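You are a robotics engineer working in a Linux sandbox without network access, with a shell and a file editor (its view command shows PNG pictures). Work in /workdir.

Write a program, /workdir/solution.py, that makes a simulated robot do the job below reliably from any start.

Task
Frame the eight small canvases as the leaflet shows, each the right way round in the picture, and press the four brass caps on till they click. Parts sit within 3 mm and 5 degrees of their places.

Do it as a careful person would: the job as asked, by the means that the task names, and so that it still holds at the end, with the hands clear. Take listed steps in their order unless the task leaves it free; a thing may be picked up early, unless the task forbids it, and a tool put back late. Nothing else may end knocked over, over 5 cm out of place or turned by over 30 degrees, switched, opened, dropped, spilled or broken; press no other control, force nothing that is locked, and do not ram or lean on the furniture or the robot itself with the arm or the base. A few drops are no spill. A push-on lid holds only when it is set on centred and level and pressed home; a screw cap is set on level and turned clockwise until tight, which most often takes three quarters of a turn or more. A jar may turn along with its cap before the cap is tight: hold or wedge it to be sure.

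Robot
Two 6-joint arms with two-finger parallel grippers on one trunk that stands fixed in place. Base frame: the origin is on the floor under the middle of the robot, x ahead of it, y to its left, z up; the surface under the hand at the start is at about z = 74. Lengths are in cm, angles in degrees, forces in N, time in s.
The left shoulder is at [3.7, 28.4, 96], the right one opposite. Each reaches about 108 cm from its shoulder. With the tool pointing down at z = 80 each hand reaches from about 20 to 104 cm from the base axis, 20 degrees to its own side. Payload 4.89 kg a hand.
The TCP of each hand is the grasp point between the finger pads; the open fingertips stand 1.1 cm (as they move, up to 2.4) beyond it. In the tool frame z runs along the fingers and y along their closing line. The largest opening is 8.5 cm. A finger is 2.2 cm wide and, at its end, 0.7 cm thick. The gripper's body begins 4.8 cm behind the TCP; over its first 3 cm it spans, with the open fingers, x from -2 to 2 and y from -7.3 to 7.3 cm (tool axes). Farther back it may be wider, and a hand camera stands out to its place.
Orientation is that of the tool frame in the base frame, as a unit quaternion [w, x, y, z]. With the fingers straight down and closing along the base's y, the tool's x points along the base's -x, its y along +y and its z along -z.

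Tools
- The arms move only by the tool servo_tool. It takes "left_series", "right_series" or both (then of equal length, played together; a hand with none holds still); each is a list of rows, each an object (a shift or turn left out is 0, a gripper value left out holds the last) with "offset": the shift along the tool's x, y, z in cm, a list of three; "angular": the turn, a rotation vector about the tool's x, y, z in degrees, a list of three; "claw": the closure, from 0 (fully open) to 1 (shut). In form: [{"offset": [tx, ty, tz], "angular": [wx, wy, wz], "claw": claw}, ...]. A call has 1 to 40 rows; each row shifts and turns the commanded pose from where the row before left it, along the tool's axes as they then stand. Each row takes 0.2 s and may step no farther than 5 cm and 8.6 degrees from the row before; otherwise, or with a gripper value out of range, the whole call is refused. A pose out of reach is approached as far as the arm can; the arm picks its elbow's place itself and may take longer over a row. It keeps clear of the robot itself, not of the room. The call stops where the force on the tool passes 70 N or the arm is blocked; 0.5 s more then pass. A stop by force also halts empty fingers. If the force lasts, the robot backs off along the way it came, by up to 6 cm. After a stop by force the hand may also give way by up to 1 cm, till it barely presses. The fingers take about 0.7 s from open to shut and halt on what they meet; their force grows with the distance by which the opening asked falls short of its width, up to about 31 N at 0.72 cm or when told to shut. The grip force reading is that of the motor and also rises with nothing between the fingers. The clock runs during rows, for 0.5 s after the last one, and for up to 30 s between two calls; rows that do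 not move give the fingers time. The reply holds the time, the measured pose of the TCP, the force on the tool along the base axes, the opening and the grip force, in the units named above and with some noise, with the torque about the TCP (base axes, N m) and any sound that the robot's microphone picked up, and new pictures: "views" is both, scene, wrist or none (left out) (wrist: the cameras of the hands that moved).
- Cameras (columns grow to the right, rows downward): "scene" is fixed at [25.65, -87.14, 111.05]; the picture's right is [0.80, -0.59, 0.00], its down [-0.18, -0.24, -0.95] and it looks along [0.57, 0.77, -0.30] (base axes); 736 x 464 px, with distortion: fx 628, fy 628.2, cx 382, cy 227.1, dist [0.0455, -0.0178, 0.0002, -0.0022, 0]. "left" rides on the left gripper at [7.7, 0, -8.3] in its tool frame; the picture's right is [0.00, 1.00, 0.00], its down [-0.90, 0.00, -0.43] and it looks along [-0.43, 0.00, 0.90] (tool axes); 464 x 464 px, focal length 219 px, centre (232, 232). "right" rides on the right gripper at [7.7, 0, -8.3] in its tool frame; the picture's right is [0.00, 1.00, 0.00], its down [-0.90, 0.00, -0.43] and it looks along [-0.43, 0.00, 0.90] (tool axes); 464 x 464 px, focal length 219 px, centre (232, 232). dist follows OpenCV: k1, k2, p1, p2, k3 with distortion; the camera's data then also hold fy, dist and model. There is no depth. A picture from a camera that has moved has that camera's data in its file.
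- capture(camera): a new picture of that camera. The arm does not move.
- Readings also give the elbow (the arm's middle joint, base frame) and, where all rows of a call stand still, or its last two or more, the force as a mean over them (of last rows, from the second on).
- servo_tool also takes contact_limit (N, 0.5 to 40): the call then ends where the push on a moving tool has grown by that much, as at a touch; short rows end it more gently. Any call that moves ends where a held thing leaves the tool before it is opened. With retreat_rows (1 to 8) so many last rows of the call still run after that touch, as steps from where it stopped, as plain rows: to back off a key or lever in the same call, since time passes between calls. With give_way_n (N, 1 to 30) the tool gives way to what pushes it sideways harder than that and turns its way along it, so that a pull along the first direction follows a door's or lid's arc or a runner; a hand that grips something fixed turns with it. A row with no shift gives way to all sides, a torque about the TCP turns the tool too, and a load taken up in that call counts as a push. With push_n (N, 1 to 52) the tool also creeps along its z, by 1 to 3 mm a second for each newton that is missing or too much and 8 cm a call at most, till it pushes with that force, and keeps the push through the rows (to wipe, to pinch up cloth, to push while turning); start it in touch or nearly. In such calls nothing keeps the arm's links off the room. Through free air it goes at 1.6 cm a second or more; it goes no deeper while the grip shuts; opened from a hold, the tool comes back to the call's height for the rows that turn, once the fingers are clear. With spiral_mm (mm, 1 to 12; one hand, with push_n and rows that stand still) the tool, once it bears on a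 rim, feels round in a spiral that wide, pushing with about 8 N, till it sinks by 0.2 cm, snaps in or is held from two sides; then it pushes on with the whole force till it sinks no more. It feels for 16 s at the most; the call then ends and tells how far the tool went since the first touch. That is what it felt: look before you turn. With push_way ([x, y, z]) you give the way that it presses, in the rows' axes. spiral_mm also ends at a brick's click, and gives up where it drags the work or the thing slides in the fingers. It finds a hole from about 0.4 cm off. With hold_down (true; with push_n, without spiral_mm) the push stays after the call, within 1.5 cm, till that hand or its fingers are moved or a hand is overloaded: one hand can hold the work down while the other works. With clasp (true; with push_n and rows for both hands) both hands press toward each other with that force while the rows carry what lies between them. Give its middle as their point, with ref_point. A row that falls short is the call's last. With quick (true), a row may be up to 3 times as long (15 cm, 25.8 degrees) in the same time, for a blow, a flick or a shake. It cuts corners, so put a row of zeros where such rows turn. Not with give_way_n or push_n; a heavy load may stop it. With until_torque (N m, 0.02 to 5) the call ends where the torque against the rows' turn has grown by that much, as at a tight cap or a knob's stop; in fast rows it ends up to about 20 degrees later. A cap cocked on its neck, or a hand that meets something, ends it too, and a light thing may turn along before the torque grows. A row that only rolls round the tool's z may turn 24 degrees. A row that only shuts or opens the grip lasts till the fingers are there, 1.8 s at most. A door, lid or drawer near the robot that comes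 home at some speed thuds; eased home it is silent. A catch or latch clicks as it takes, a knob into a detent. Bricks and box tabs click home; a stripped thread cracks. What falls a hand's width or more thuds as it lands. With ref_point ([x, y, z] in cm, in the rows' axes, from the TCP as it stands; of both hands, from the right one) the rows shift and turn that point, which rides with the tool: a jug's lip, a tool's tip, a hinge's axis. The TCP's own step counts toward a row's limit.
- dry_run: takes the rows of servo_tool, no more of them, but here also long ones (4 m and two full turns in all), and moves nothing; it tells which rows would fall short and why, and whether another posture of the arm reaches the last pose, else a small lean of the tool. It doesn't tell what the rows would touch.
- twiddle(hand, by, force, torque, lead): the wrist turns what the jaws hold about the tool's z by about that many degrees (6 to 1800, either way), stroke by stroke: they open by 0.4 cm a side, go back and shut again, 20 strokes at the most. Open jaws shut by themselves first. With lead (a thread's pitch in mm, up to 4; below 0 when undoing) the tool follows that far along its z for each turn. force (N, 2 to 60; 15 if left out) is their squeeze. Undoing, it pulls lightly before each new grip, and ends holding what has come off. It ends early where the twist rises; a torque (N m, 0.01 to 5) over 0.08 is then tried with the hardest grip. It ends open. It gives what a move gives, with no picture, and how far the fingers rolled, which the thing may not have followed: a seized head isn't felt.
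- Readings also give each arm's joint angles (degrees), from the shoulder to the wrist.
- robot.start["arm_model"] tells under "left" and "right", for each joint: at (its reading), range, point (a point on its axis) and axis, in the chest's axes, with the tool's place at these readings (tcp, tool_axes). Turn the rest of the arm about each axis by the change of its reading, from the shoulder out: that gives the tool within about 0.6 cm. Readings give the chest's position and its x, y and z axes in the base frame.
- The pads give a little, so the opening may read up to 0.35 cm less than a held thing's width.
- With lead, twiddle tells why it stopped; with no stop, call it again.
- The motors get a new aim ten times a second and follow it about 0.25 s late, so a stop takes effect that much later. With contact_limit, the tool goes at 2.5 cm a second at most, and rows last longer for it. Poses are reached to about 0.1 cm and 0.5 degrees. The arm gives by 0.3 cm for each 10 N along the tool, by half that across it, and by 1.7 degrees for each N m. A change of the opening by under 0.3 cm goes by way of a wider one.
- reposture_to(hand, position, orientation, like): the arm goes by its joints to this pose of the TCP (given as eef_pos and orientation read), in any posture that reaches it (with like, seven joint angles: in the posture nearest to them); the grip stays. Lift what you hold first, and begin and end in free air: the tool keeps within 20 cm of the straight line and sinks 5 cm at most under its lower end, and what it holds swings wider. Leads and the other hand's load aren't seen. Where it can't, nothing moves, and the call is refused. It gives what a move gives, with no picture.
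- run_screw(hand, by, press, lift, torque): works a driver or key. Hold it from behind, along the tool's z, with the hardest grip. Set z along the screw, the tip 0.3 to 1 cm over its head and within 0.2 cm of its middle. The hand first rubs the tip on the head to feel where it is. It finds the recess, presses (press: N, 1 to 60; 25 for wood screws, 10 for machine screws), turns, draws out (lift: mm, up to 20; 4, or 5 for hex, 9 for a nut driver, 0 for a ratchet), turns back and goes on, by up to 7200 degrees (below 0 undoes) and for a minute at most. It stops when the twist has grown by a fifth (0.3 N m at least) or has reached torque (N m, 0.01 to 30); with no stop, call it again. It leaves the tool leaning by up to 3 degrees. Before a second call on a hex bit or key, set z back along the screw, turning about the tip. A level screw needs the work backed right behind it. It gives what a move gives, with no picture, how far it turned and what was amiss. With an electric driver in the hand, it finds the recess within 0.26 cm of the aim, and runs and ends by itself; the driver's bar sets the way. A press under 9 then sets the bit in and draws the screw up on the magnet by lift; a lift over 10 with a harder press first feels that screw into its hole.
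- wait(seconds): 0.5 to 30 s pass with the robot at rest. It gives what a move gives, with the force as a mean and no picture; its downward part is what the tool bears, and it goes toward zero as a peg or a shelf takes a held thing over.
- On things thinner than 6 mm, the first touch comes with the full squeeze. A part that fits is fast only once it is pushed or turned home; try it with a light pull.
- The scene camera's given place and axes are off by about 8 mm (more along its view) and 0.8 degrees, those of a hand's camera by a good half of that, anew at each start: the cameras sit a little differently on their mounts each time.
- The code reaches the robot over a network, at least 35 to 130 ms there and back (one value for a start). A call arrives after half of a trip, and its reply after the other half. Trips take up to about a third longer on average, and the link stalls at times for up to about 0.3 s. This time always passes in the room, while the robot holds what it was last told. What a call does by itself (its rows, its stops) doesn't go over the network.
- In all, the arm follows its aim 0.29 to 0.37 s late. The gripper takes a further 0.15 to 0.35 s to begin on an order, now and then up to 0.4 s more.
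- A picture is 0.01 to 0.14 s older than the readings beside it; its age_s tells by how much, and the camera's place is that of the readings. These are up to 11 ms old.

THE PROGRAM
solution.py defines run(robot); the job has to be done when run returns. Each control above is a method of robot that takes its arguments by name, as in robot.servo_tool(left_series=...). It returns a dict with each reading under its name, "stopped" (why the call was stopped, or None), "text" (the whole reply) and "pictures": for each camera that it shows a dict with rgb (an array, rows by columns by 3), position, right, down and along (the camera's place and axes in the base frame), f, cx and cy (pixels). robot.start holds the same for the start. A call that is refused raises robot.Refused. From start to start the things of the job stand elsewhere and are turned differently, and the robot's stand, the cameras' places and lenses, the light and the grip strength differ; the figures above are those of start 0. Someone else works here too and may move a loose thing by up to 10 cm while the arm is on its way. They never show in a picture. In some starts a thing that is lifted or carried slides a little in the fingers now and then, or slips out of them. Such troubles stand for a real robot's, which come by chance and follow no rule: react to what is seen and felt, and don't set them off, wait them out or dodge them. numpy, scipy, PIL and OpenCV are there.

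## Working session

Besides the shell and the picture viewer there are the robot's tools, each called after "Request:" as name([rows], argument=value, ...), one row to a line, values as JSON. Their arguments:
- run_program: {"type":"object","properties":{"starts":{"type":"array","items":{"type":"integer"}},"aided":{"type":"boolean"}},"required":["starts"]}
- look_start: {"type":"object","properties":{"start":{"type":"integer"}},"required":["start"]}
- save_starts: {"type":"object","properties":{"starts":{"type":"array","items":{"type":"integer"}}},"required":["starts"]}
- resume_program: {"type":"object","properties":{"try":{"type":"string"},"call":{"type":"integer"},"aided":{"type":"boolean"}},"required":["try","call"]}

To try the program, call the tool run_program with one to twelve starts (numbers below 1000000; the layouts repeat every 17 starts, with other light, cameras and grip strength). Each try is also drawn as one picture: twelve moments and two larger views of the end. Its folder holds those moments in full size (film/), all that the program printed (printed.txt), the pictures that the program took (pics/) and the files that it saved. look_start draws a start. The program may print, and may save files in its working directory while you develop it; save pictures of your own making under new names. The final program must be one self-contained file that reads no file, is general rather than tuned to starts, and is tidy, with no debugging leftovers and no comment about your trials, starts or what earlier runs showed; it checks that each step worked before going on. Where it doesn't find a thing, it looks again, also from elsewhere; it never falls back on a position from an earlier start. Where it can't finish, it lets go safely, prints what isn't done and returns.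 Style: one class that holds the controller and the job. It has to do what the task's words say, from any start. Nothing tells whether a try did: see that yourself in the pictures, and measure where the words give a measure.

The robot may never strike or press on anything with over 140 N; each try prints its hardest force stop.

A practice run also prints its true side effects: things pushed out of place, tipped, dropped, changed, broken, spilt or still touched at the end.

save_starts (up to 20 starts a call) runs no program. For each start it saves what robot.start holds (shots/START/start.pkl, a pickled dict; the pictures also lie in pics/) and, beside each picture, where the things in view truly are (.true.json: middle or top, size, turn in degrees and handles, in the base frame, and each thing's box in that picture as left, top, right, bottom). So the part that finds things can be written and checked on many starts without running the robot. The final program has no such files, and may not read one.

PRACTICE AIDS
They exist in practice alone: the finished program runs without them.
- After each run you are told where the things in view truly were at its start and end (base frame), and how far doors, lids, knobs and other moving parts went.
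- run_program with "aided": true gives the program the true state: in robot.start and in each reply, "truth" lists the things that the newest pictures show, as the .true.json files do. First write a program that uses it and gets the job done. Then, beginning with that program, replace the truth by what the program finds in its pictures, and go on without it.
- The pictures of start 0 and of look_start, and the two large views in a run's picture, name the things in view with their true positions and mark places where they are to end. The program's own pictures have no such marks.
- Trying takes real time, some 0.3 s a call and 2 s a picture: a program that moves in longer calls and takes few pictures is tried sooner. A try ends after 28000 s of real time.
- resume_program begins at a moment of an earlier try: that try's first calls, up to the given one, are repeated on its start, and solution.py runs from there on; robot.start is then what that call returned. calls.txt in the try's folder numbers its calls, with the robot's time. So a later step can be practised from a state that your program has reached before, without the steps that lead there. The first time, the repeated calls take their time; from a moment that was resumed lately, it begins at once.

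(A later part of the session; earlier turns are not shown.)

```bash
cd /workdir/dev; cat mk.sh; cat a_head.py b_geo.py
```

```text
cd /workdir/dev && cat a_head.py b_geo.py c_vis.py $(ls d_*.py e_*.py f_*.py g_*.py 2>/dev/null) > src.py
"""Frame eight mini canvases on their backing board and press the corner caps on.

Lengths are in cm, angles in degrees. A pose is a 4 x 4 matrix in the base frame. A thing's
own frame has its origin under its middle, z up and, for the board and rails, x lengthwise.
"""
from copy import copy
from itertools import product
from types import SimpleNamespace

import cv2
import numpy as np
from scipy.spatial import ConvexHull, cKDTree
from scipy.spatial.transform import Rotation

TABLE = 74.0
ROOM = ((50, 122), (-80, 84))
SURVEYS = ((70, 6), (78, 14), (62, -4))
SIDES = {'left': 1, 'right': -1}
OPEN = 8.55
CAMERA = (7.7, 0.0, -8.3)
CAMERA_AXES = np.array([[0, -0.9023, -0.4311], [1, 0, 0], [0, -0.4311, 0.9023]])

# The kit.
BOARD = (30.8, 23.0, 1.06)
BLOCK = (3.3, 5.8, 0.95)
CANVAS = (5.06, 7.56, 1.53)
RAILS = {'long rail': (30.86, 1.96, 2.33), 'short rail': (23.06, 1.96, 2.33)}
CAP = (1.7, 1.7, 1.6)
SLOTS = [(x, y) for y in (4.45, -4.45) for x in (-9.6, -3.2, 3.2, 9.6)]
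PINS = [(x, y) for x in (-14.45, 14.45) for y in (-10.55, 10.55)]
PIN_TOP = 4.4

# The picture in reading order, the order in which the leaflet lays it, and a sketch of it.
COLOURS = ['blue', 'yellow', 'orange', 'purple', 'teal', 'green', 'brown', 'red']
LAYING = ['purple', 'orange', 'yellow', 'blue', 'red', 'brown', 'green', 'teal']
SKETCH = """
bbbbbbbbbb yyyyyyyyyy yyoooooooo pppppppppp
bbb.bbb.bb yyyyyyyyyy yooooooooo ppppp..ppp
bb.......b yyyyyyyyyy oooooooooo ppppp..ppp
b......... .yyyyyyyyy oooooooooo ppppp...pp
bbbbb..... .yyyyyyyyy oooooooooo oppppp..pp
bbbbbbbbbb yyyyyyyyyo oooooooooo oppppppppp
bbbbbbbbbb yyyyyyyyyo oooooooooo pppppppppp
bbbbbbbbbb yyyyyyyyyy oooooooooo pppppppppp
bbbbbbbbbb yyyyyyyyyy oooooooooo oppppppppp
bbbbbbbbbb yy.....yyy oooooooooo pppppppppp
bbbbbbbbbb yy.....yyy oooo#ooooo pppppppppp
bbbbbbbbby yy.....yyy yooooooooo pp#pp#####
bb####bbby yyy....o## oooooooooo p#########
########by ooy####### ###o##oo## ##########
########## ########## ########## ##########
tttttttttt tggggggggg nnnn#nnnnn rrrrrrrrrr
ttttt-tttt tggggggggg nnnn#nnnnn rrrrrrrrrr
ttttt-tttt tggggggggg nnnn##nnnn rrrrrrrrrr
tttt..tttt tggggggggg nnnn#nnnnn rrrrrrrrrr
ttt...tttt gggggggggg nnnn#nnnnn rrrrrrrrrr
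tttttttttt gggggggggg nnnn#nnnnn rrrrr-rrr-
tttttttttt gggggggggg nnnnn#nnnn rrr-------
tttttttttt gggggggggg nnnn##nn-- ----------
tttttttttt gggggggggg nnnn#nn--- -rrrrrrrrr
tttttttttt gggggggggg nnnnn----- rrrrrrrrrr
tttttttttg gggggggggg nnn-n--nnn rrrrrrrrrr
tttttttttg ggggggg--g -------nnn rrrrrrrrrr
tttttttttg gg-------- ---nnnnnnn rrrrrrrrrr
ttttttttgg g---g---g- nnnnnnnnnn rrrrrrrrrr
ttttttttg- ----gggggg nnnnnnnnnn rrrrrrrrrr
"""
LETTERS = dict(zip('byoptgnr.-#', COLOURS + ['white', 'cream', 'slate']))

# How things look in a picture that is scaled to make the table white.
PAINTS = {
    'table': (0.9, 0.9, 0.9), 'board': (0.28, 0.28, 0.28),
    'block': (0.9, 0.75, 0.54), 'rail': (0.76, 0.57, 0.37), 'brass': (0.55, 0.42, 0.15),
    'steel': (0.5, 0.5, 0.5), 'blue': (0.26, 0.41, 0.82), 'yellow': (1.05, 0.92, 0.3),
    'orange': (1.02, 0.52, 0.2), 'purple': (0.51, 0.34, 0.7), 'teal': (0.22, 0.65, 0.7),
    'green': (0.35, 0.65, 0.39), 'brown': (0.57, 0.41, 0.31), 'red': (0.9, 0.27, 0.26),
    'white': (1.08, 1.08, 1.08), 'cream': (1.05, 0.98, 0.78), 'slate': (0.26, 0.29, 0.33),
}
HOLES = {'rail': (0.3, 0.3, 0.3), 'cap': (0.15, 0.1, 0.03)}

# Edges are told by their change of hue more than of brightness, which shadows upset.
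SHADE_IGNORED = {'board': [0.9], 'rail': [0.9], 'canvas': [0.0, 0.9], 'cap': [0.0, 0.9]}
CLEAR_EDGE = {'board': 0.05, 'rail': 0.05, 'canvas': 0.05, 'cap': 0.14}

# How far a fit may move a pose: along and about the thing's x, y and z.
STEADY = np.array([0.03, 0.03, 0, 0, 0, 0.12])
SEATED = np.array([0.2, 0.2, 0, 0, 0, 1])
LYING = np.array([2, 2, 0, 0, 0, 15])
FALLEN = {'board': LYING, 'canvas': np.array([2, 2, 1, 12, 12, 15]),
          'rail': np.array([2, 2, 1, 8, 6, 15]), 'cap': np.array([2, 2, 1, 0, 0, 25])}
GRIPPED = {'rail': np.array([0.03, 0.1, 0.3, 0, 0, 0.6]), 'cap': np.array([0.02, 0.02, 0.3, 0, 0, 0])}
SLID = {'rail': np.array([0.8, 0.1, 0.3, 0, 6, 0.6]), 'cap': np.array([0.1, 0.1, 0.6, 0, 0, 0])}

# How far a fitted part can be from the middle of its place.
PLAY = np.array([0.12, 0.12, 0, 0, 0, 0.4])

# Heights above the table at which a fallen part may lie, and the ways in which a fit is started
# from a rough pose: (roll onto another side, further twist, x, y, yaw).
LEVELS = (0.0, 1.0, 2.0, 2.6, 3.3)
TRIALS = {
    'board': list(product([0], [0], (0, 1.2, -1.2), (0, 1.2, -1.2), (0, 2.5, -2.5))),
    'canvas': [(0, 0, 0, 0, 0)],
    'rail': [(roll, twist, x, 0, yaw) for twist in (0, 30, -30)
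             for roll, yaw in ((0, 0), (180, 0), (90, 0), (90, 180))
             for x in ((0, 1.2, -1.2) if twist else (0, 0.7, -0.7, 1.4, -1.4))],
    'cap': [(0, 0, 0, 0, 0), (180, 0, 0, 0, 0)] + [(90, 0, 0, 0, yaw) for yaw in range(0, 360, 45)],
}

# How far a part that lies on the wrong side is turned, so that it settles on the next one.
TIPPING = {'rail': 61, 'cap': 84}


# ---------------------------------------------------------------- geometry

def flat(x=0.0, y=0.0, z=0.0, yaw=0.0):
    """The level pose at a point, turned about z."""
    c, s = np.cos(np.radians(yaw)), np.sin(np.radians(yaw))
    return np.array([[c, -s, 0, x], [s, c, 0, y], [0, 0, 1, z], [0, 0, 0, 1.0]])


def framed(place, axes):
    pose = np.eye(4)
    pose[:3, :3], pose[:3, 3] = axes, place
    return pose


def stepped(step):
    """The pose made of a shift and a rotation vector, six numbers in all."""
    return framed(step[:3], Rotation.from_rotvec(np.array(step[3:], float), degrees=True).as_matrix())


def step_between(first, second):
    """The shift and rotation vector, in the first pose's axes, that lead to the second."""
    step = inverse(first) @ second
    return np.r_[step[:3, 3], Rotation.from_matrix(step[:3, :3]).as_rotvec(degrees=True)]


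def inverse(pose):
    return framed(-pose[:3, 3] @ pose[:3, :3], pose[:3, :3].T)


def carried(pose, points):
    return np.asarray(points) @ pose[:3, :3].T + pose[:3, 3]


def raised(pose, by):
    return flat(z=by) @ pose


def yaw_of(pose):
    return np.degrees(np.arctan2(pose[1, 0] - pose[0, 1], pose[0, 0] + pose[1, 1]))


def levelled(pose, z):
    return flat(*pose[:2, 3], z, yaw_of(pose))


def tilt_of(pose):
    return np.degrees(np.arccos(np.clip(pose[2, 2], -1, 1)))


def wrapped(angle):
    return (angle + 180) % 360 - 180


def unit(vectors):
    return vectors / (np.linalg.norm(vectors, axis=-1, keepdims=True) + 1e-12)


def ramp(values, zero, one):
    return np.clip((values - zero) / (one - zero), 0, 1)


def margins(polygon, points):
    """How far points lie inside a convex polygon, given by the equations of its sides."""
    return -(points[:, :2] @ polygon[:, :2].T + polygon[:, 2]).max(1)


def corners(low, high):
    return np.array(list(product(*zip(low, high))), float)


def slab(size, x=0.0, y=0.0, z=0.0):
    """The corners of a box that stands on the given point."""
    length, width, height = size
    return corners((x - length / 2, y - width / 2, z), (x + length / 2, y + width / 2, z + height))


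def ring(radius, x, y, z, count=16):
    angles = np.arange(count) * 2 * np.pi / count
    return np.c_[x + radius * np.cos(angles), y + radius * np.sin(angles), np.full(count, z)]


# ---------------------------------------------------------------- models of the parts

def ridge_points(points, spacing=0.2):
    """Rows of (point, direction, two face normals) along the edges of a convex solid."""
    hull = ConvexHull(points)
    rows = []
    for face, others in enumerate(hull.neighbors):
        for corner, other in enumerate(others):
            normals = hull.equations[[face, other], :3]
            if face < other and normals[0] @ normals[1] < 0.9999:
                a, b = points[np.delete(hull.simplices[face], corner)]
                length = np.linalg.norm(b - a)
                count = int(np.clip(length / spacing, 1, 60))
                ends = min(0.15 / length, 0.3)
                shares = ends + (1 - 2 * ends) * (np.arange(count) + 0.5) / count
                rows += [[a + share * (b - a), unit(b - a), *normals] for share in shares]
    return np.array(rows)


def skin_points(low, high):
    """Points all over a box, 0.7 apart at most."""
    lines = [np.linspace(a, b, int((b - a) / 0.7) + 2) for a, b in zip(low, high)]
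    points = np.array(list(product(*lines)))
    return points[((points == low) | (points == high)).any(1)]


def new_thing(name, kind, size, solids, holes=(), screens=()):
    """A thing made of convex solids, each given as (corner points, paint).

    Holes are (x, z, facing) of their rims in the first solid. Screens are further solids whose
    edges are not used to find the thing.
    """
    ridges = [(ridge_points(points), index) for index, (points, _) in enumerate(solids)]
    for x, z, facing in holes:
        out = ring(1.0, 0, 0, 0, 24)
        up = np.tile((0, 0, facing), (24, 1))
        ridges.append((np.stack([(x, 0, z) + 0.385 * out, np.cross(up, out), up, -up - 0.01 * out], 1), -1))
    solids = [*solids, *screens]
    return SimpleNamespace(
        name=name, kind=kind, size=np.array(size), solids=solids,
        pose=None, roll=0, sure=False, place=None, faces=[], troubles=0,
        skin=np.concatenate([skin_points(points.min(0), points.max(0)) for points, _ in solids]),
        low=np.array([points.min(0) for points, _ in solids]),
        high=np.array([points.max(0) for points, _ in solids]),
        paints=np.array([PAINTS[paint] for _, paint in solids]),
        ridges=np.concatenate([rows for rows, _ in ridges]),
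        owners=np.concatenate([np.full(len(rows), index) for rows, index in ridges]))


def new_board(pose=None, fitted=()):
    """The board with its blocks and pins and the parts that are fitted to it."""
    length, width, height = BLOCK
    solids = [(slab(BOARD), 'board')]
    for x, y in SLOTS:
        foot = slab((length, width, height - 0.3), x, y, BOARD[2])
        crown = slab((length - 0.33, width - 0.33, height), x, y, BOARD[2])
        solids.append((np.r_[foot, crown], 'block'))
    screens = [(slab((0.55, 0.55, PIN_TOP - BOARD[2]), x, y, BOARD[2]), 'steel') for x, y in PINS]
    for part in fitted:
        (solids if part.kind == 'rail' else screens).extend(
            (carried(part.place, points), paint) for points, paint in part.solids)
    board = new_thing('board', 'board', BOARD, solids, screens=screens)
    crisp = (board.owners == 0) | (board.ridges[:, 0, 2] > BOARD[2] + height - 0.31)
    board.pose, board.ridges, board.owners = pose, board.ridges[crisp], board.owners[crisp]
    board.faces = [(part.place, face) for part in fitted for _, face in part.faces]
    return board


def new_canvas(colour):
    canvas = new_thing(colour, 'canvas', CANVAS, [(slab(CANVAS), colour)])
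    row, column = divmod(COLOURS.index(colour), 4)
    lines = SKETCH.split()[60 * row + column:60 * (row + 1):4]
    canvas.sketch = np.float32([[PAINTS[LETTERS[letter]] for letter in line] for line in lines])
    return canvas


def new_rail(name):
    """A long rail has its half laps below, a short one above."""
    length, width, height = RAILS[name]
    lap = 0 if name == 'long rail' else height / 2
    solids = [(slab((length, width, height / 2), z=lap), 'rail'),
              (slab((length - 2 * width, width, height / 2), z=height / 2 - lap), 'rail')]
    holes = [(end * (length - width) / 2, lap + (1 + facing) * height / 4, facing)
             for end, facing in product((-1, 1), repeat=2)]
    return new_thing(name, 'rail', RAILS[name], solids, holes)


def new_cap():
    profile = [(0.8, 0.0), (0.84, 0.2), (0.84, 1.13), (0.67, 1.36), (0.38, 1.52), (0.1, 1.57)]
    points = np.concatenate([ring(radius, 0, 0, z, 24) for radius, z in profile])
    return new_thing('cap', 'cap', CAP, [(points, 'brass')], [(0, 0, -1)])


def turn_over(thing, roll):
    """Lays a model on its foot (0), side (90) or head (180), by a turn about x. Its frame stays level."""
    turn = stepped([0, 0, 0, roll - thing.roll, 0, 0])
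    size = abs(carried(turn, thing.size))
    move = flat(z=size[2] / 2) @ turn @ flat(z=-thing.size[2] / 2)
    thing.low, thing.high = np.sort(carried(move, [thing.low, thing.high]), 0)
    thing.skin = carried(move, thing.skin)
    thing.ridges = carried(turn, thing.ridges) + np.outer((1, 0, 0, 0), move[:3, 3])
    thing.size, thing.roll = size, roll


def twisted(thing, angle):
    """The step that turns a thing about its lengthwise middle line."""
    return flat(z=thing.size[2] / 2) @ stepped([0, 0, 0, angle, 0, 0]) @ flat(z=-thing.size[2] / 2)


def aloft(part):
    """Whether a loose part lies on something other than the table."""
    return part.pose is not None and part.pose[2, 3] > TABLE + 0.3


def tipping(part):
    """The pose, on its edge, from which a part settles a quarter turn nearer to upright."""
    turn = stepped([0, 0, 0, -TIPPING[part.kind], 0, 0])
    return raised(turn, -carried(turn, slab(part.size))[:, 2].min())


# ---------------------------------------------------------------- arm and gripper

def fingertip(gap):
    """How far the fingertips stand beyond the TCP at this opening."""
    return np.sqrt(5.75 ** 2 - (gap / 2 - 0.55) ** 2) - 3.3


def pointing(x, y, z, yaw=0.0, lean=0.0, bank=0.0):
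    """A tool pose with the fingers down. At yaw 0 the camera is on the -x side. Lean swings the
    fingertips away from the camera's side, bank swings them along the closing line."""
    return flat(x, y, z, yaw) @ stepped([0, 0, 0, 0, 180 - lean, 0]) @ stepped([0, 0, 0, bank, 0, 0])


def backed(tool, by):
    return tool @ flat(z=-by)


def camera_at(x, y, z, yaw=0.0, lean=0.0):
    """The tool pose that puts the hand's camera at a point."""
    return pointing(x, y, z, yaw, lean) @ inverse(flat(*CAMERA))


def gripper_boxes(least, most):
    """Low and high corners of boxes round one half of a gripper that opens from least to most."""
    inner, outer, tip = least / 2, most / 2, fingertip(least)
    return np.array([
        [(-1.1, inner, tip - 1.5), (1.1, outer + 0.7, tip)],
        [(-1.1, inner, tip - 4.0), (1.1, outer + 1.5, tip - 1.4)],
        [(-2.0, 0.0, -4.8), (2.0, min(outer + 4.0, 7.3), tip - 4.2)],
        [(-2.0, 0.0, -7.8), (2.0, 7.3, -4.8)],
        [(-4.5, 0.0, -26.0), (4.5, 5.0, -7.0)],
        [(4.0, 0.0, -12.0), (10.6, 2.8, -7.0)]]).transpose(1, 0, 2)


def distance_to_boxes(points, low, high):
    """The least distance from any of the points to any of the boxes; below 0 if one is inside."""
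    if not len(points):
        return np.inf
    beyond = np.maximum(low[:, None] - points, points - high[:, None])
    return (np.linalg.norm(np.maximum(beyond, 0), axis=2) + np.minimum(beyond.max(2), 0)).min()


def arm_measures(start, hand):
    """The few lengths of an arm that decide what it can reach."""
    model = start['arm_model'][hand]
    points, normal = np.array(model['point']), np.array(model['axis'][1])
    tcp = np.array(model['tcp'])
    along = unit(tcp - points[6])
    wrist = tcp + along * ((points[5] - tcp) @ along)

    def apart(a, b):
        return np.linalg.norm(np.cross(a - b, normal))

    return SimpleNamespace(
        base=points[0] + start['chest position'], side=(wrist - points[0]) @ normal,
        span=apart(points[1], points[3]) + apart(points[3], points[4]),
        link=apart(points[4], wrist), tool=np.linalg.norm(tcp - wrist))


def posture(arm, tool):
    """The reach to spare, the heading of the arm's plane and the last joint's angle."""
    along = tool[:3, 2]
    wrist = tool[:3, 3] - arm.tool * along - arm.base
    heading = np.arctan2(wrist[1], wrist[0]) - np.arcsin(np.clip(arm.side / np.hypot(*wrist[:2]), -1, 1))
    ahead = np.array([np.cos(heading), np.sin(heading), 0.0])
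    link = unit(-along[2] * ahead + (0, 0, along @ ahead))
    spare = arm.span - np.hypot((wrist - arm.link * link) @ ahead, wrist[2] - arm.link * link[2])
    return spare, np.degrees(heading), np.degrees(np.arctan2(-link @ tool[:3, 1], -link @ tool[:3, 0]))


def strain(arm, tool):
    """How awkward it is to work at a pose and a little above it; infinite if out of reach."""
    spare, _, spin = posture(arm, raised(tool, 5))
    spare = min(spare, posture(arm, backed(tool, 9))[0] + 1.5)
    if spare < 0.6 or abs(spin) > 168:
        return np.inf
    return 2 * np.exp(-spare / 1.2) + 0.5 * (spin / 150) ** 2


def drawn_in(arm, tool, by):
    """A pose moved towards the shoulder, but not close to it."""
    inward = (arm.base - tool[:3, 3]) * (1, 1, 0)
    return flat(*(np.clip(np.linalg.norm(inward) - 58, 0, by) * unit(inward))) @ tool


def path(arm, start, goal, pace=4.5):
    """Poses from start to goal. The tool turns the way round that its last joint allows."""
    (_, *first), (_, *last) = posture(arm, start), posture(arm, goal)
    turn = sum(last) - sum(first)
    turn += wrapped(yaw_of(goal @ inverse(start)) - turn)
    rest = step_between(flat(yaw=turn) @ start, goal) * (0, 0, 0, 1, 1, 1)
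    shift = goal[:3, 3] - start[:3, 3]
    count = int(max(np.linalg.norm(shift) / pace, (abs(turn) + np.linalg.norm(rest)) / 8) + 0.999) or 1
    return [framed(start[:3, 3] + share * shift,
                   (flat(yaw=share * turn) @ start @ stepped(share * rest))[:3, :3])
            for share in np.arange(1, count + 1) / count]


def new_grip(width, yaw, ahead, height, lean, bank, style, spare=1.0, cost=0.0):
    """A way to hold a part, with the fingertips at a height and so far ahead of its middle."""
    return SimpleNamespace(
        tool=backed(flat(yaw=yaw) @ pointing(ahead, 0, height, 0, lean, bank), fingertip(width)),
        width=width, opening=min(width + spare + 0.85 * bool(bank), OPEN), banked=bool(bank), style=style,
        cost=cost + (lean / 20) ** 2 + 2.5 * (width > 7) + (10 + abs(bank) / 4) * bool(bank))


def deep_grips(part):
    """Ways to lift a rail or cap off other things. Wide open and low, they suit any way it lies."""
    turn, shift, spare = {'rail': (180, 4.0, 2.4), 'cap': (30, 0.5, 1.7)}[part.kind]
    return [new_grip(min(part.size[1:]), yaw, side * shift, part.size[2] / 2 - depth, lean, 0, 'deep',
                     spare, abs(side) - 16 * depth)
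            for yaw, side, depth, lean in product(range(0, 360, turn), (0, 1, -1), (0.65, 0.45, 0.25, 0.05),
                                                  (0, 12, -12, 24, -24))]


def grips(part):
    """Ways to hold a level part. Grips of one style leave it sitting alike in the fingers.

    An upright rail is held towards one end, so that the hand's camera sees that end. For
    tipping, a rail is held by the top of its middle, a cap with the tool leaning against the turn.
    """
    slants = [(lean, 0) for lean in range(-42, 28, 6)]
    if part.kind == 'canvas':
        ways, low, tipping_ways = [(90, CANVAS[0]), (270, CANVAS[0]), (0, CANVAS[1]), (180, CANVAS[1])], 0.7, []
    elif part.kind == 'rail':
        ways, low = [(0, part.size[1]), (180, part.size[1])], part.size[2] - 1.28
        slants += [(0, bank) for bank in (-28, -22, -16, -10, 10, 16, 22, 28)]
        tipping_ways = [(width, yaw, 0, part.size[2] - 0.6, 0) for yaw, width in ways]
    else:
        ways, low = [(yaw, CAP[0]) for yaw in range(90, 450, 180 if part.roll == 90 else 15)], 0.25
        tipping_ways = [(CAP[0], 90, 0.1, 0.72, 30)]
    found = [new_grip(*way, 0, 'tipping') for way in tipping_ways if part.roll]
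    for (yaw, width), (lean, bank) in product(ways, slants):
        sine, cosine = np.sin(np.radians(lean)), np.cos(np.radians(lean))
        ahead, height = 0.9 * sine, low + (1.1 if part.kind == 'cap' else 0.6) * abs(sine)
        if part.kind == 'rail' and not part.roll:
            above = 10.7 * cosine - 7.7 * sine + height - part.size[2]
            sight = 7.7 * cosine + 10.7 * sine + above * np.tan(np.radians(18 - lean))
            ahead = min(sight - part.size[0] / 2 - 0.3, 0.0)
        if bank:
            height = 0.3 + 2.5 * abs(np.sin(np.radians(bank)))
        style = (yaw if part.kind == 'canvas' or part.roll else 0, lean, bank)
        found.append(new_grip(width, yaw, ahead, height, lean, bank, style))
    return found
```

```bash
cd /workdir/dev; cat c_vis.py
```

```text
# ---------------------------------------------------------------- pictures

def project(view, points):
    """Pixels and depths of points in the base frame."""
    local = carried(inverse(view.pose), points)
    depth = np.maximum(local[..., 2], 0.05)
    return local[..., :2] / depth[..., None] * view.focal + view.centre, depth


def rays_through(view, pixels):
    """Base-frame rays of unit depth."""
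    local = np.concatenate([(pixels - view.centre) / view.focal, np.ones_like(pixels[..., :1])], -1)
    return local @ view.pose[:3, :3].T


def sample(image, pixels):
    return cv2.remap(image, np.clip(pixels, -99, 999).astype(np.float32), None, cv2.INTER_LINEAR)


def clear_of_hand(view):
    """1 where the picture shows the room, 0 where it shows the gripper or its own border."""
    mask = np.zeros(view.image.shape[:2], np.float32)
    mask[2:385, 2:-2] = 1
    half, tip = view.gap / 2, fingertip(view.gap)
    pad = corners((-1.2, half - 0.04, tip - 4.2), (1.2, half + 1.6, tip + 0.15))
    links = np.r_[corners((-1.7, half, tip - 4.3), (1.7, 7.3, tip - 4.1)),
                  corners((-1.7, min(half, 0.45 + half / 2), -5.0), (1.7, 7.3, -4.8))]
    for points, side in product((pad, links), (-1, 1)):
        pixels = project(view, carried(view.tool, points * (1, side, 1)))[0]
        cv2.fillConvexPoly(mask, cv2.convexHull(np.int32(pixels.round())), 0)
    return mask


def cast(view, pixels, things, own, owners):
    """Depth and paint of what is seen at each pixel, looking through that pixel's own solid.

    Beyond the table the paint is unknown.
    """
    eye, rays = view.pose[:3, 3], rays_through(view, pixels)
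    ground = eye + rays * (TABLE - eye[2]) / rays[:, 2:]
    depth = np.full(len(rays), np.inf)
    paint = np.where(margins(view.table, ground)[:, None] > 0.3, PAINTS['table'], np.nan)
    for thing in things:
        start = carried(inverse(thing.pose), eye)
        way = rays @ thing.pose[:3, :3] + 1e-9
        first, second = (thing.low[:, None] - start) / way, (thing.high[:, None] - start) / way
        enter, leave = np.minimum(first, second).max(2), np.maximum(first, second).min(2)
        enter[(enter > leave) | (enter < 0)] = np.inf
        if thing is own:
            enter[owners, np.arange(len(rays))] = np.inf
        nearer = enter.min(0) < depth
        depth[nearer] = enter.min(0)[nearer]
        paint[nearer] = thing.paints[enter.argmin(0)[nearer]]
    return depth, paint


def outline(view, thing, others):
    """The thing's visible outline: points, pixels, outward normals and expected colour steps."""
    eye = view.pose[:3, 3]
    points = carried(thing.pose, thing.ridges[:, 0])
    along, first, second = (thing.ridges[:, 1:] @ thing.pose[:3, :3].T).transpose(1, 0, 2)
    sight = points - eye
    pixels, depth = project(view, points)
    keep = ((sight * first).sum(1) * (sight * second).sum(1) < 0) & (depth > 2)
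    keep &= (thing.owners >= 0) | ((unit(sight) * first).sum(1) < -0.45)
    keep &= sample(view.clear, pixels[None])[0] > 0.99
    points, pixels, depth, along, first, second, sight, owners = (
        values[keep] for values in (points, pixels, depth, along, first, second, sight, thing.owners))
    if not len(points):
        return points, pixels, pixels, points
    across = np.cross(along, sight)
    across *= np.sign((across * (first + second)).sum(1))[:, None]
    normals = unit((across @ view.pose[:3, :3])[:, :2])
    in_hole = owners < 0
    owners = np.maximum(owners, 0)
    hits = [cast(view, pixels + out * normals, [thing] + others, thing, owners) for out in (0.0, 1.0, 3.5, -3.5)]
    behind = np.where(in_hole[:, None], HOLES.get(thing.kind, 0), hits[1][1])
    steps = behind - thing.paints[owners]
    keep = (hits[0][0] > depth - 0.15) & (hits[3][0] > depth - 1.5)
    keep &= np.linalg.norm(steps, axis=1) > 0.15
    keep &= in_hole | (hits[1][1] == hits[2][1]).all(1)
    keep &= (sample(view.clear, np.array([pixels - 3 * normals, pixels + 3 * normals])) > 0.99).all(0)
    shade = (~in_hole * steps.mean(1))[:, None]
    steps = np.stack([steps - share * shade for share in SHADE_IGNORED[thing.kind]], 1)
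    return points[keep], pixels[keep], normals[keep], unit(steps[keep])


def edge_offsets(view, pixels, normals, steps, reach):
    """How far along its normal each expected edge really lies, and how strong it is."""
    out = np.arange(-reach - 2.25, reach + 2.3, 0.5)
    lines = pixels[:, None] + normals[:, None] * out[:, None]
    sideways = (normals[:, ::-1] * (1, -1))[:, None]
    profile = sum(sample(view.image, lines + k * sideways) for k in (-1, 0, 1)) / 3
    clear = sample(view.clear, lines) > 0.99
    rise = np.einsum('nkc,nsc->nks', profile[:, 3:] - profile[:, :-3], steps).max(2)
    rise *= clear[:, 3:] & clear[:, :-3]
    out = (out[3:] + out[:-3]) / 2
    peak = (rise * np.exp(-0.5 * (out / reach) ** 2) * (abs(out) <= reach)).argmax(1)
    strength = rise[np.arange(len(rise)), peak]
    weight = np.maximum(rise - 0.5 * strength[:, None], 0) * (abs(out - out[peak, None]) <= 1.5)
    return (weight @ out) / (weight.sum(1) + 1e-9), strength


def pixel_slopes(view, pose, points, normals):
    """How a thing's points move along normals in the picture with its pose and the camera's."""
    local = carried(inverse(view.pose), points)
    slope = np.c_[normals, -(normals * local[:, :2]).sum(1) / local[:, 2]] * view.focal / local[:, 2:]
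    own_slope = slope @ view.pose[:3, :3].T @ pose[:3, :3]
    return np.c_[own_slope, np.radians(np.cross(carried(inverse(pose), points), own_slope)),
                 -slope, -np.radians(np.cross(local, slope))]


def edge_terms(view, thing, others, reach):
    """Offsets of a thing's outline in a picture, with their weights and slopes."""
    points, pixels, normals, steps = outline(view, thing, others)
    if not len(points):
        return np.zeros(0), np.zeros(0), np.zeros((0, 12))
    offsets, strength = edge_offsets(view, pixels, normals, steps, reach)
    weights = ramp(strength / CLEAR_EDGE[thing.kind], 0.3, 1)
    return offsets, weights, pixel_slopes(view, thing.pose, points, normals)


def face_points(cells):
    """The points of a canvas's face at (column, row) of a grid of 1 mm cells."""
    return np.insert((cells - (25, 37.5)) * (0.1, -0.1), 2, CANVAS[2], axis=-1)


def face_seen(view, pose, margin=0):
    """A canvas's face as the picture shows it at this pose, and where it is in clear view."""
    cells = np.dstack(np.meshgrid(np.arange(-margin, 51.0 + margin), np.arange(-margin, 76.0 + margin)))
    pixels = project(view, carried(pose, face_points(cells)))[0]
    return np.log(np.maximum(sample(view.image, pixels), 0) + 0.15), sample(view.clear, pixels) > 0.99


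def brush_terms(view, thing, others, reach):
    """Offsets of patches of known brushwork in a picture, with their weights and slopes."""
    reach, patches = int(reach), []
    for place, (known, known_clear) in thing.faces:
        pose = thing.pose @ place
        seen, clear = face_seen(view, pose, reach)
        known, seen = (face - cv2.GaussianBlur(face, (0, 0), 2.5) for face in (known, seen))
        cells = np.array(list(product(range(3, 36, 8), range(3, 61, 7))))
        points = carried(pose, face_points(cells + 6))
        pixels, depths = project(view, points)
        hidden = cast(view, pixels, [thing] + others, None, None)[0] < depths - 0.6
        for (column, row), point in zip(cells[~hidden], points[~hidden]):
            patch = np.s_[row:row + 13, column:column + 13]
            if known_clear[patch].all() and clear[reach:, reach:][patch].all():
                around = seen[row:row + 13 + 2 * reach, column:column + 13 + 2 * reach]
                patches.append((point, pose[:3, :2] * (0.1, -0.1), known[patch], around))
    points, found, scores = [], [], []
    for point, cell, known, around in patches[::len(patches) // 64 + 1]:
        match = cv2.matchTemplate(around, known, cv2.TM_CCOEFF_NORMED)
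        _, score, _, peak = cv2.minMaxLoc(cv2.resize(match, None, fx=5, fy=5, interpolation=cv2.INTER_LANCZOS4))
        points.append(point)
        found.append(point + cell @ ((np.array(peak) - 2) / 5 - reach))
        scores.append(score)
    points, found = np.reshape(points, (-1, 3)), np.reshape(found, (-1, 3))
    offsets = project(view, found)[0] - project(view, points)[0]
    slopes = pixel_slopes(view, thing.pose, points.repeat(2, 0), np.tile(np.eye(2), (len(points), 1)))
    return offsets.ravel(), ramp(np.repeat(scores, 2), 0.4, 0.7), slopes


def robust_step(offsets, weights, slopes, reach, drift, slack):
    """One Gauss-Newton step that discounts stray edges and keeps the drift within the slack.

    The slack is one amount for each unknown, or rows that each are a likely motion.
    """
    motions = np.diag(slack) if slack.ndim == 1 else slack
    prior = np.linalg.inv(motions.T @ motions + 1e-8 * np.eye(len(drift)))
    step = np.zeros(len(drift))
    for scale in (1.0, 0.5, 0.25, 0.25):
        trust = weights / (1 + ((offsets - slopes @ step) / (scale * reach)) ** 2) ** 2
        normal = slopes.T @ (slopes * trust[:, None]) + prior
        step = np.linalg.solve(normal, slopes.T @ (trust * offsets) - prior @ drift)
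    return step, np.sqrt(np.diag(np.linalg.inv(normal)))


def fit_model(thing, start, views, others, slack, reaches, terms_of=edge_terms):
    """Moves a model from a starting pose till it matches the pictures.

    The result tells the pose, which share of what should be visible was found (support), how
    many points should be visible (seen) and how uncertain the pose remains (spread).
    """
    model = copy(thing)
    model.pose = start
    for reach in reaches:
        terms = [terms_of(view, model, others, reach) for view in views]
        offsets, weights, slopes = (np.concatenate(values) for values in zip(*terms))
        step, spread = robust_step(offsets, weights, slopes[:, :6], reach,
                                   step_between(start, model.pose), slack)
        model.pose = model.pose @ stepped(step)
    allowed = np.maximum(1.2, 0.07 * np.linalg.norm(slopes[:, :3], axis=1))
    found = (abs(offsets - slopes[:, :6] @ step) < allowed) & (weights > 0.3)
    share = found.sum() / max(len(found), 1)
    ways = unit(slopes[:, :2])
    sides = [sign * ways[:, axis] > 0.8 for axis in (0, 1) for sign in (-1, 1)]
    worst = min([found[side].mean() for side in sides if side.sum() >= 6], default=share)
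    return SimpleNamespace(pose=model.pose, support=(share + worst) / 2, seen=len(found), spread=spread)


def resemblance(canvas, pose, view):
    """How well the face seen at a pose matches the canvas's share of the sketch, up to 1."""
    face, clear = face_seen(view, pose)
    clear = np.pad(np.float32(clear[2:-2, 2:-2]), 2)[..., None]

    def pattern(logs):
        fine, coarse = (cv2.GaussianBlur(logs * clear, (0, 0), width)
                        / (cv2.GaussianBlur(clear, (0, 0), width)[..., None] + 1e-6) for width in (2.5, 12))
        return unit(((fine - coarse) * clear).ravel())

    return pattern(face) @ pattern(np.log(cv2.resize(canvas.sketch, face.shape[1::-1]) + 0.15))


def likeness(image, kind):
    """What a search for this kind of thing looks at: -1 to 1, or the hues for a canvas."""
    red, green, blue = image.transpose(2, 0, 1)
    if kind == 'canvas':
        return np.dstack([red - green, (red + green) / 2 - blue, 0.5 * (image.mean(2) - 0.6)])
    if kind == 'board':
        return 2 * ramp(image.min(2), 0.65, 0.45) - 1
    hue = (green - blue) / np.maximum(red - blue, 0.02)
    hue_fits = ramp(hue, 0.5, 0.6) if kind == 'cap' else ramp(hue, 0.25, 0.35) * ramp(hue, 0.8, 0.7)
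    return 2 * ramp((red - blue) / (red + 0.1), 0.17, 0.3) * hue_fits - 1


def top_view(views, kind, grid, heights):
    """Likeness on a level grid: the least over the heights, mostly from the nearest pictures."""
    total, weights = 0.0, 1e-6
    for view in views:
        image = np.float32(likeness(view.image, kind))
        pixels = [project(view, grid + (0, 0, height))[0] for height in heights]
        clear = np.min([sample(view.clear, layer) for layer in pixels], 0) > 0.99
        weight = (clear * (30 / np.linalg.norm(grid - view.pose[:3, 3], axis=2)) ** 8)[..., None]
        total = total + weight * np.atleast_3d(np.min([sample(image, layer) for layer in pixels], 0))
        weights = weights + weight
    return np.float32(total / weights)


def level_grid(window, cell, level):
    (x0, x1), (y0, y1) = window
    return np.dstack(np.meshgrid(np.arange(x0, x1, cell), np.arange(y0, y1, cell), [level], indexing='ij'))


def sightings(thing, views, window, level):
    """Scores and poses on a level at which the pictures look most like the thing."""
    length, width, height = thing.size
    cell = 0.25 if thing.kind == 'cap' else 0.5
    grid = level_grid(window, cell, level)
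    heights = [height] if thing.kind == 'canvas' else [0.2, height / 2, height - 0.2]
    top = top_view(views, thing.kind, grid, heights)
    top[margins(views[0].table, grid.reshape(-1, 3)).reshape(top.shape[:2]) < -1] = 0
    span = np.ceil((np.hypot(length, width) / 2 + 1) / cell) * cell
    around = level_grid([(-span, span + cell / 2)] * 2, cell, 0.0)
    yaws = {'cap': [0], 'canvas': range(0, 360, 10)}.get(thing.kind, range(0, 180, 2))
    scores = []
    for yaw in yaws:
        x, y, _ = carried(flat(yaw=-yaw), around).transpose(2, 0, 1)
        beyond = np.maximum(abs(x) - length / 2, abs(y) - width / 2)
        if thing.kind == 'cap':
            beyond = np.hypot(x, y) - length / 2
        inside, border = np.float32(beyond < -0.1), np.float32((beyond > 0.3) & (beyond < 1.2))
        if thing.kind == 'canvas':
            cells = np.dstack([(x / length + 0.5) * 10 - 0.5, (0.5 - y / width) * 15 - 0.5])
            hues = sample(likeness(thing.sketch, 'canvas'), np.clip(cells, 0, (9, 14))) * inside[..., None]
            match = sum(cv2.filter2D(top[..., k], -1, hues[..., k], borderType=0) for k in range(3))
            power = cv2.filter2D(np.square(top).sum(2), -1, inside, borderType=0)
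            scores.append(2 * match / (power + np.square(hues).sum()))
        else:
            stress = np.where(abs(x) > length / 2 - 1.2, 0.6 * length / width, 1.0).clip(1)
            kernel = sum(sign * stress * area / (stress * area).sum()
                         for sign, area in ((1, inside), (-1, border)))
            scores.append(cv2.filter2D(top, -1, kernel / 2, borderType=0))
    best, turn = np.max(scores, 0), np.argmax(scores, 0)
    peaks = np.argwhere((best >= cv2.dilate(best, np.ones((7, 7)))) & (best > 0.3))
    return [(best[peak], flat(*grid[peak], yaws[turn[peak]])) for peak in map(tuple, peaks)]


def table_outline(views):
    """The outline of the largest white, level area."""
    grid = level_grid(ROOM, 0.5, TABLE)
    white = np.uint8(top_view(views, 'board', grid, [0.0])[..., 0] < -0.5)
    white = cv2.morphologyEx(white, cv2.MORPH_OPEN, np.ones((3, 3)))
    contours, _ = cv2.findContours(white, cv2.RETR_EXTERNAL, cv2.CHAIN_APPROX_SIMPLE)
    hull = cv2.convexHull(max(contours, key=cv2.contourArea))[:, 0]
    return ConvexHull(grid[hull[:, 1], hull[:, 0], :2]).equations


def standing_points(views):
    """Points well above the table on which three neighbouring pictures agree: the leaflets."""
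    patch = np.dstack(np.meshgrid(np.arange(-4.0, 5), np.arange(-4.0, 5))).reshape(-1, 2)
    depths = 1 / np.linspace(1 / 18, 1 / 62, 150)
    found = [np.zeros((0, 3))]
    for view in views:
        grey = view.image.mean(2)
        pixels = cv2.goodFeaturesToTrack(grey, 250, 0.03, 5, mask=cv2.erode(np.uint8(view.clear), np.ones((9, 9))))
        if pixels is None:
            continue
        wanted = sample(grey, pixels + patch)
        wanted = unit(wanted - wanted.mean(1, keepdims=True))
        points = view.pose[:3, 3] + rays_through(view, pixels) * depths[:, None]
        scores = []
        for other in sorted(views, key=lambda v: np.linalg.norm(v.pose[:3, 3] - view.pose[:3, 3]))[1:5]:
            there = project(other, points)[0]
            seen = sample(other.image.mean(2), (there[:, :, None] + patch).reshape(len(points), -1, 2))
            seen = seen.reshape(*points.shape[:2], -1)
            match = np.einsum('ndp,np->nd', unit(seen - seen.mean(2, keepdims=True)), wanted)
            match = cv2.dilate(np.float32(match), np.ones((1, 3)))
            scores.append(match * (sample(other.clear, there) > 0.99))
        agreed = np.sort(scores, 0)[-2]
        found.append(points[np.arange(len(points)), agreed.argmax(1)][agreed.max(1) > 0.75])
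    points = np.concatenate(found)
    points = points[points[:, 2] > TABLE + 3]
    return points[cKDTree(points).query_ball_point(points, 2.5, return_length=True) >= 4]
```

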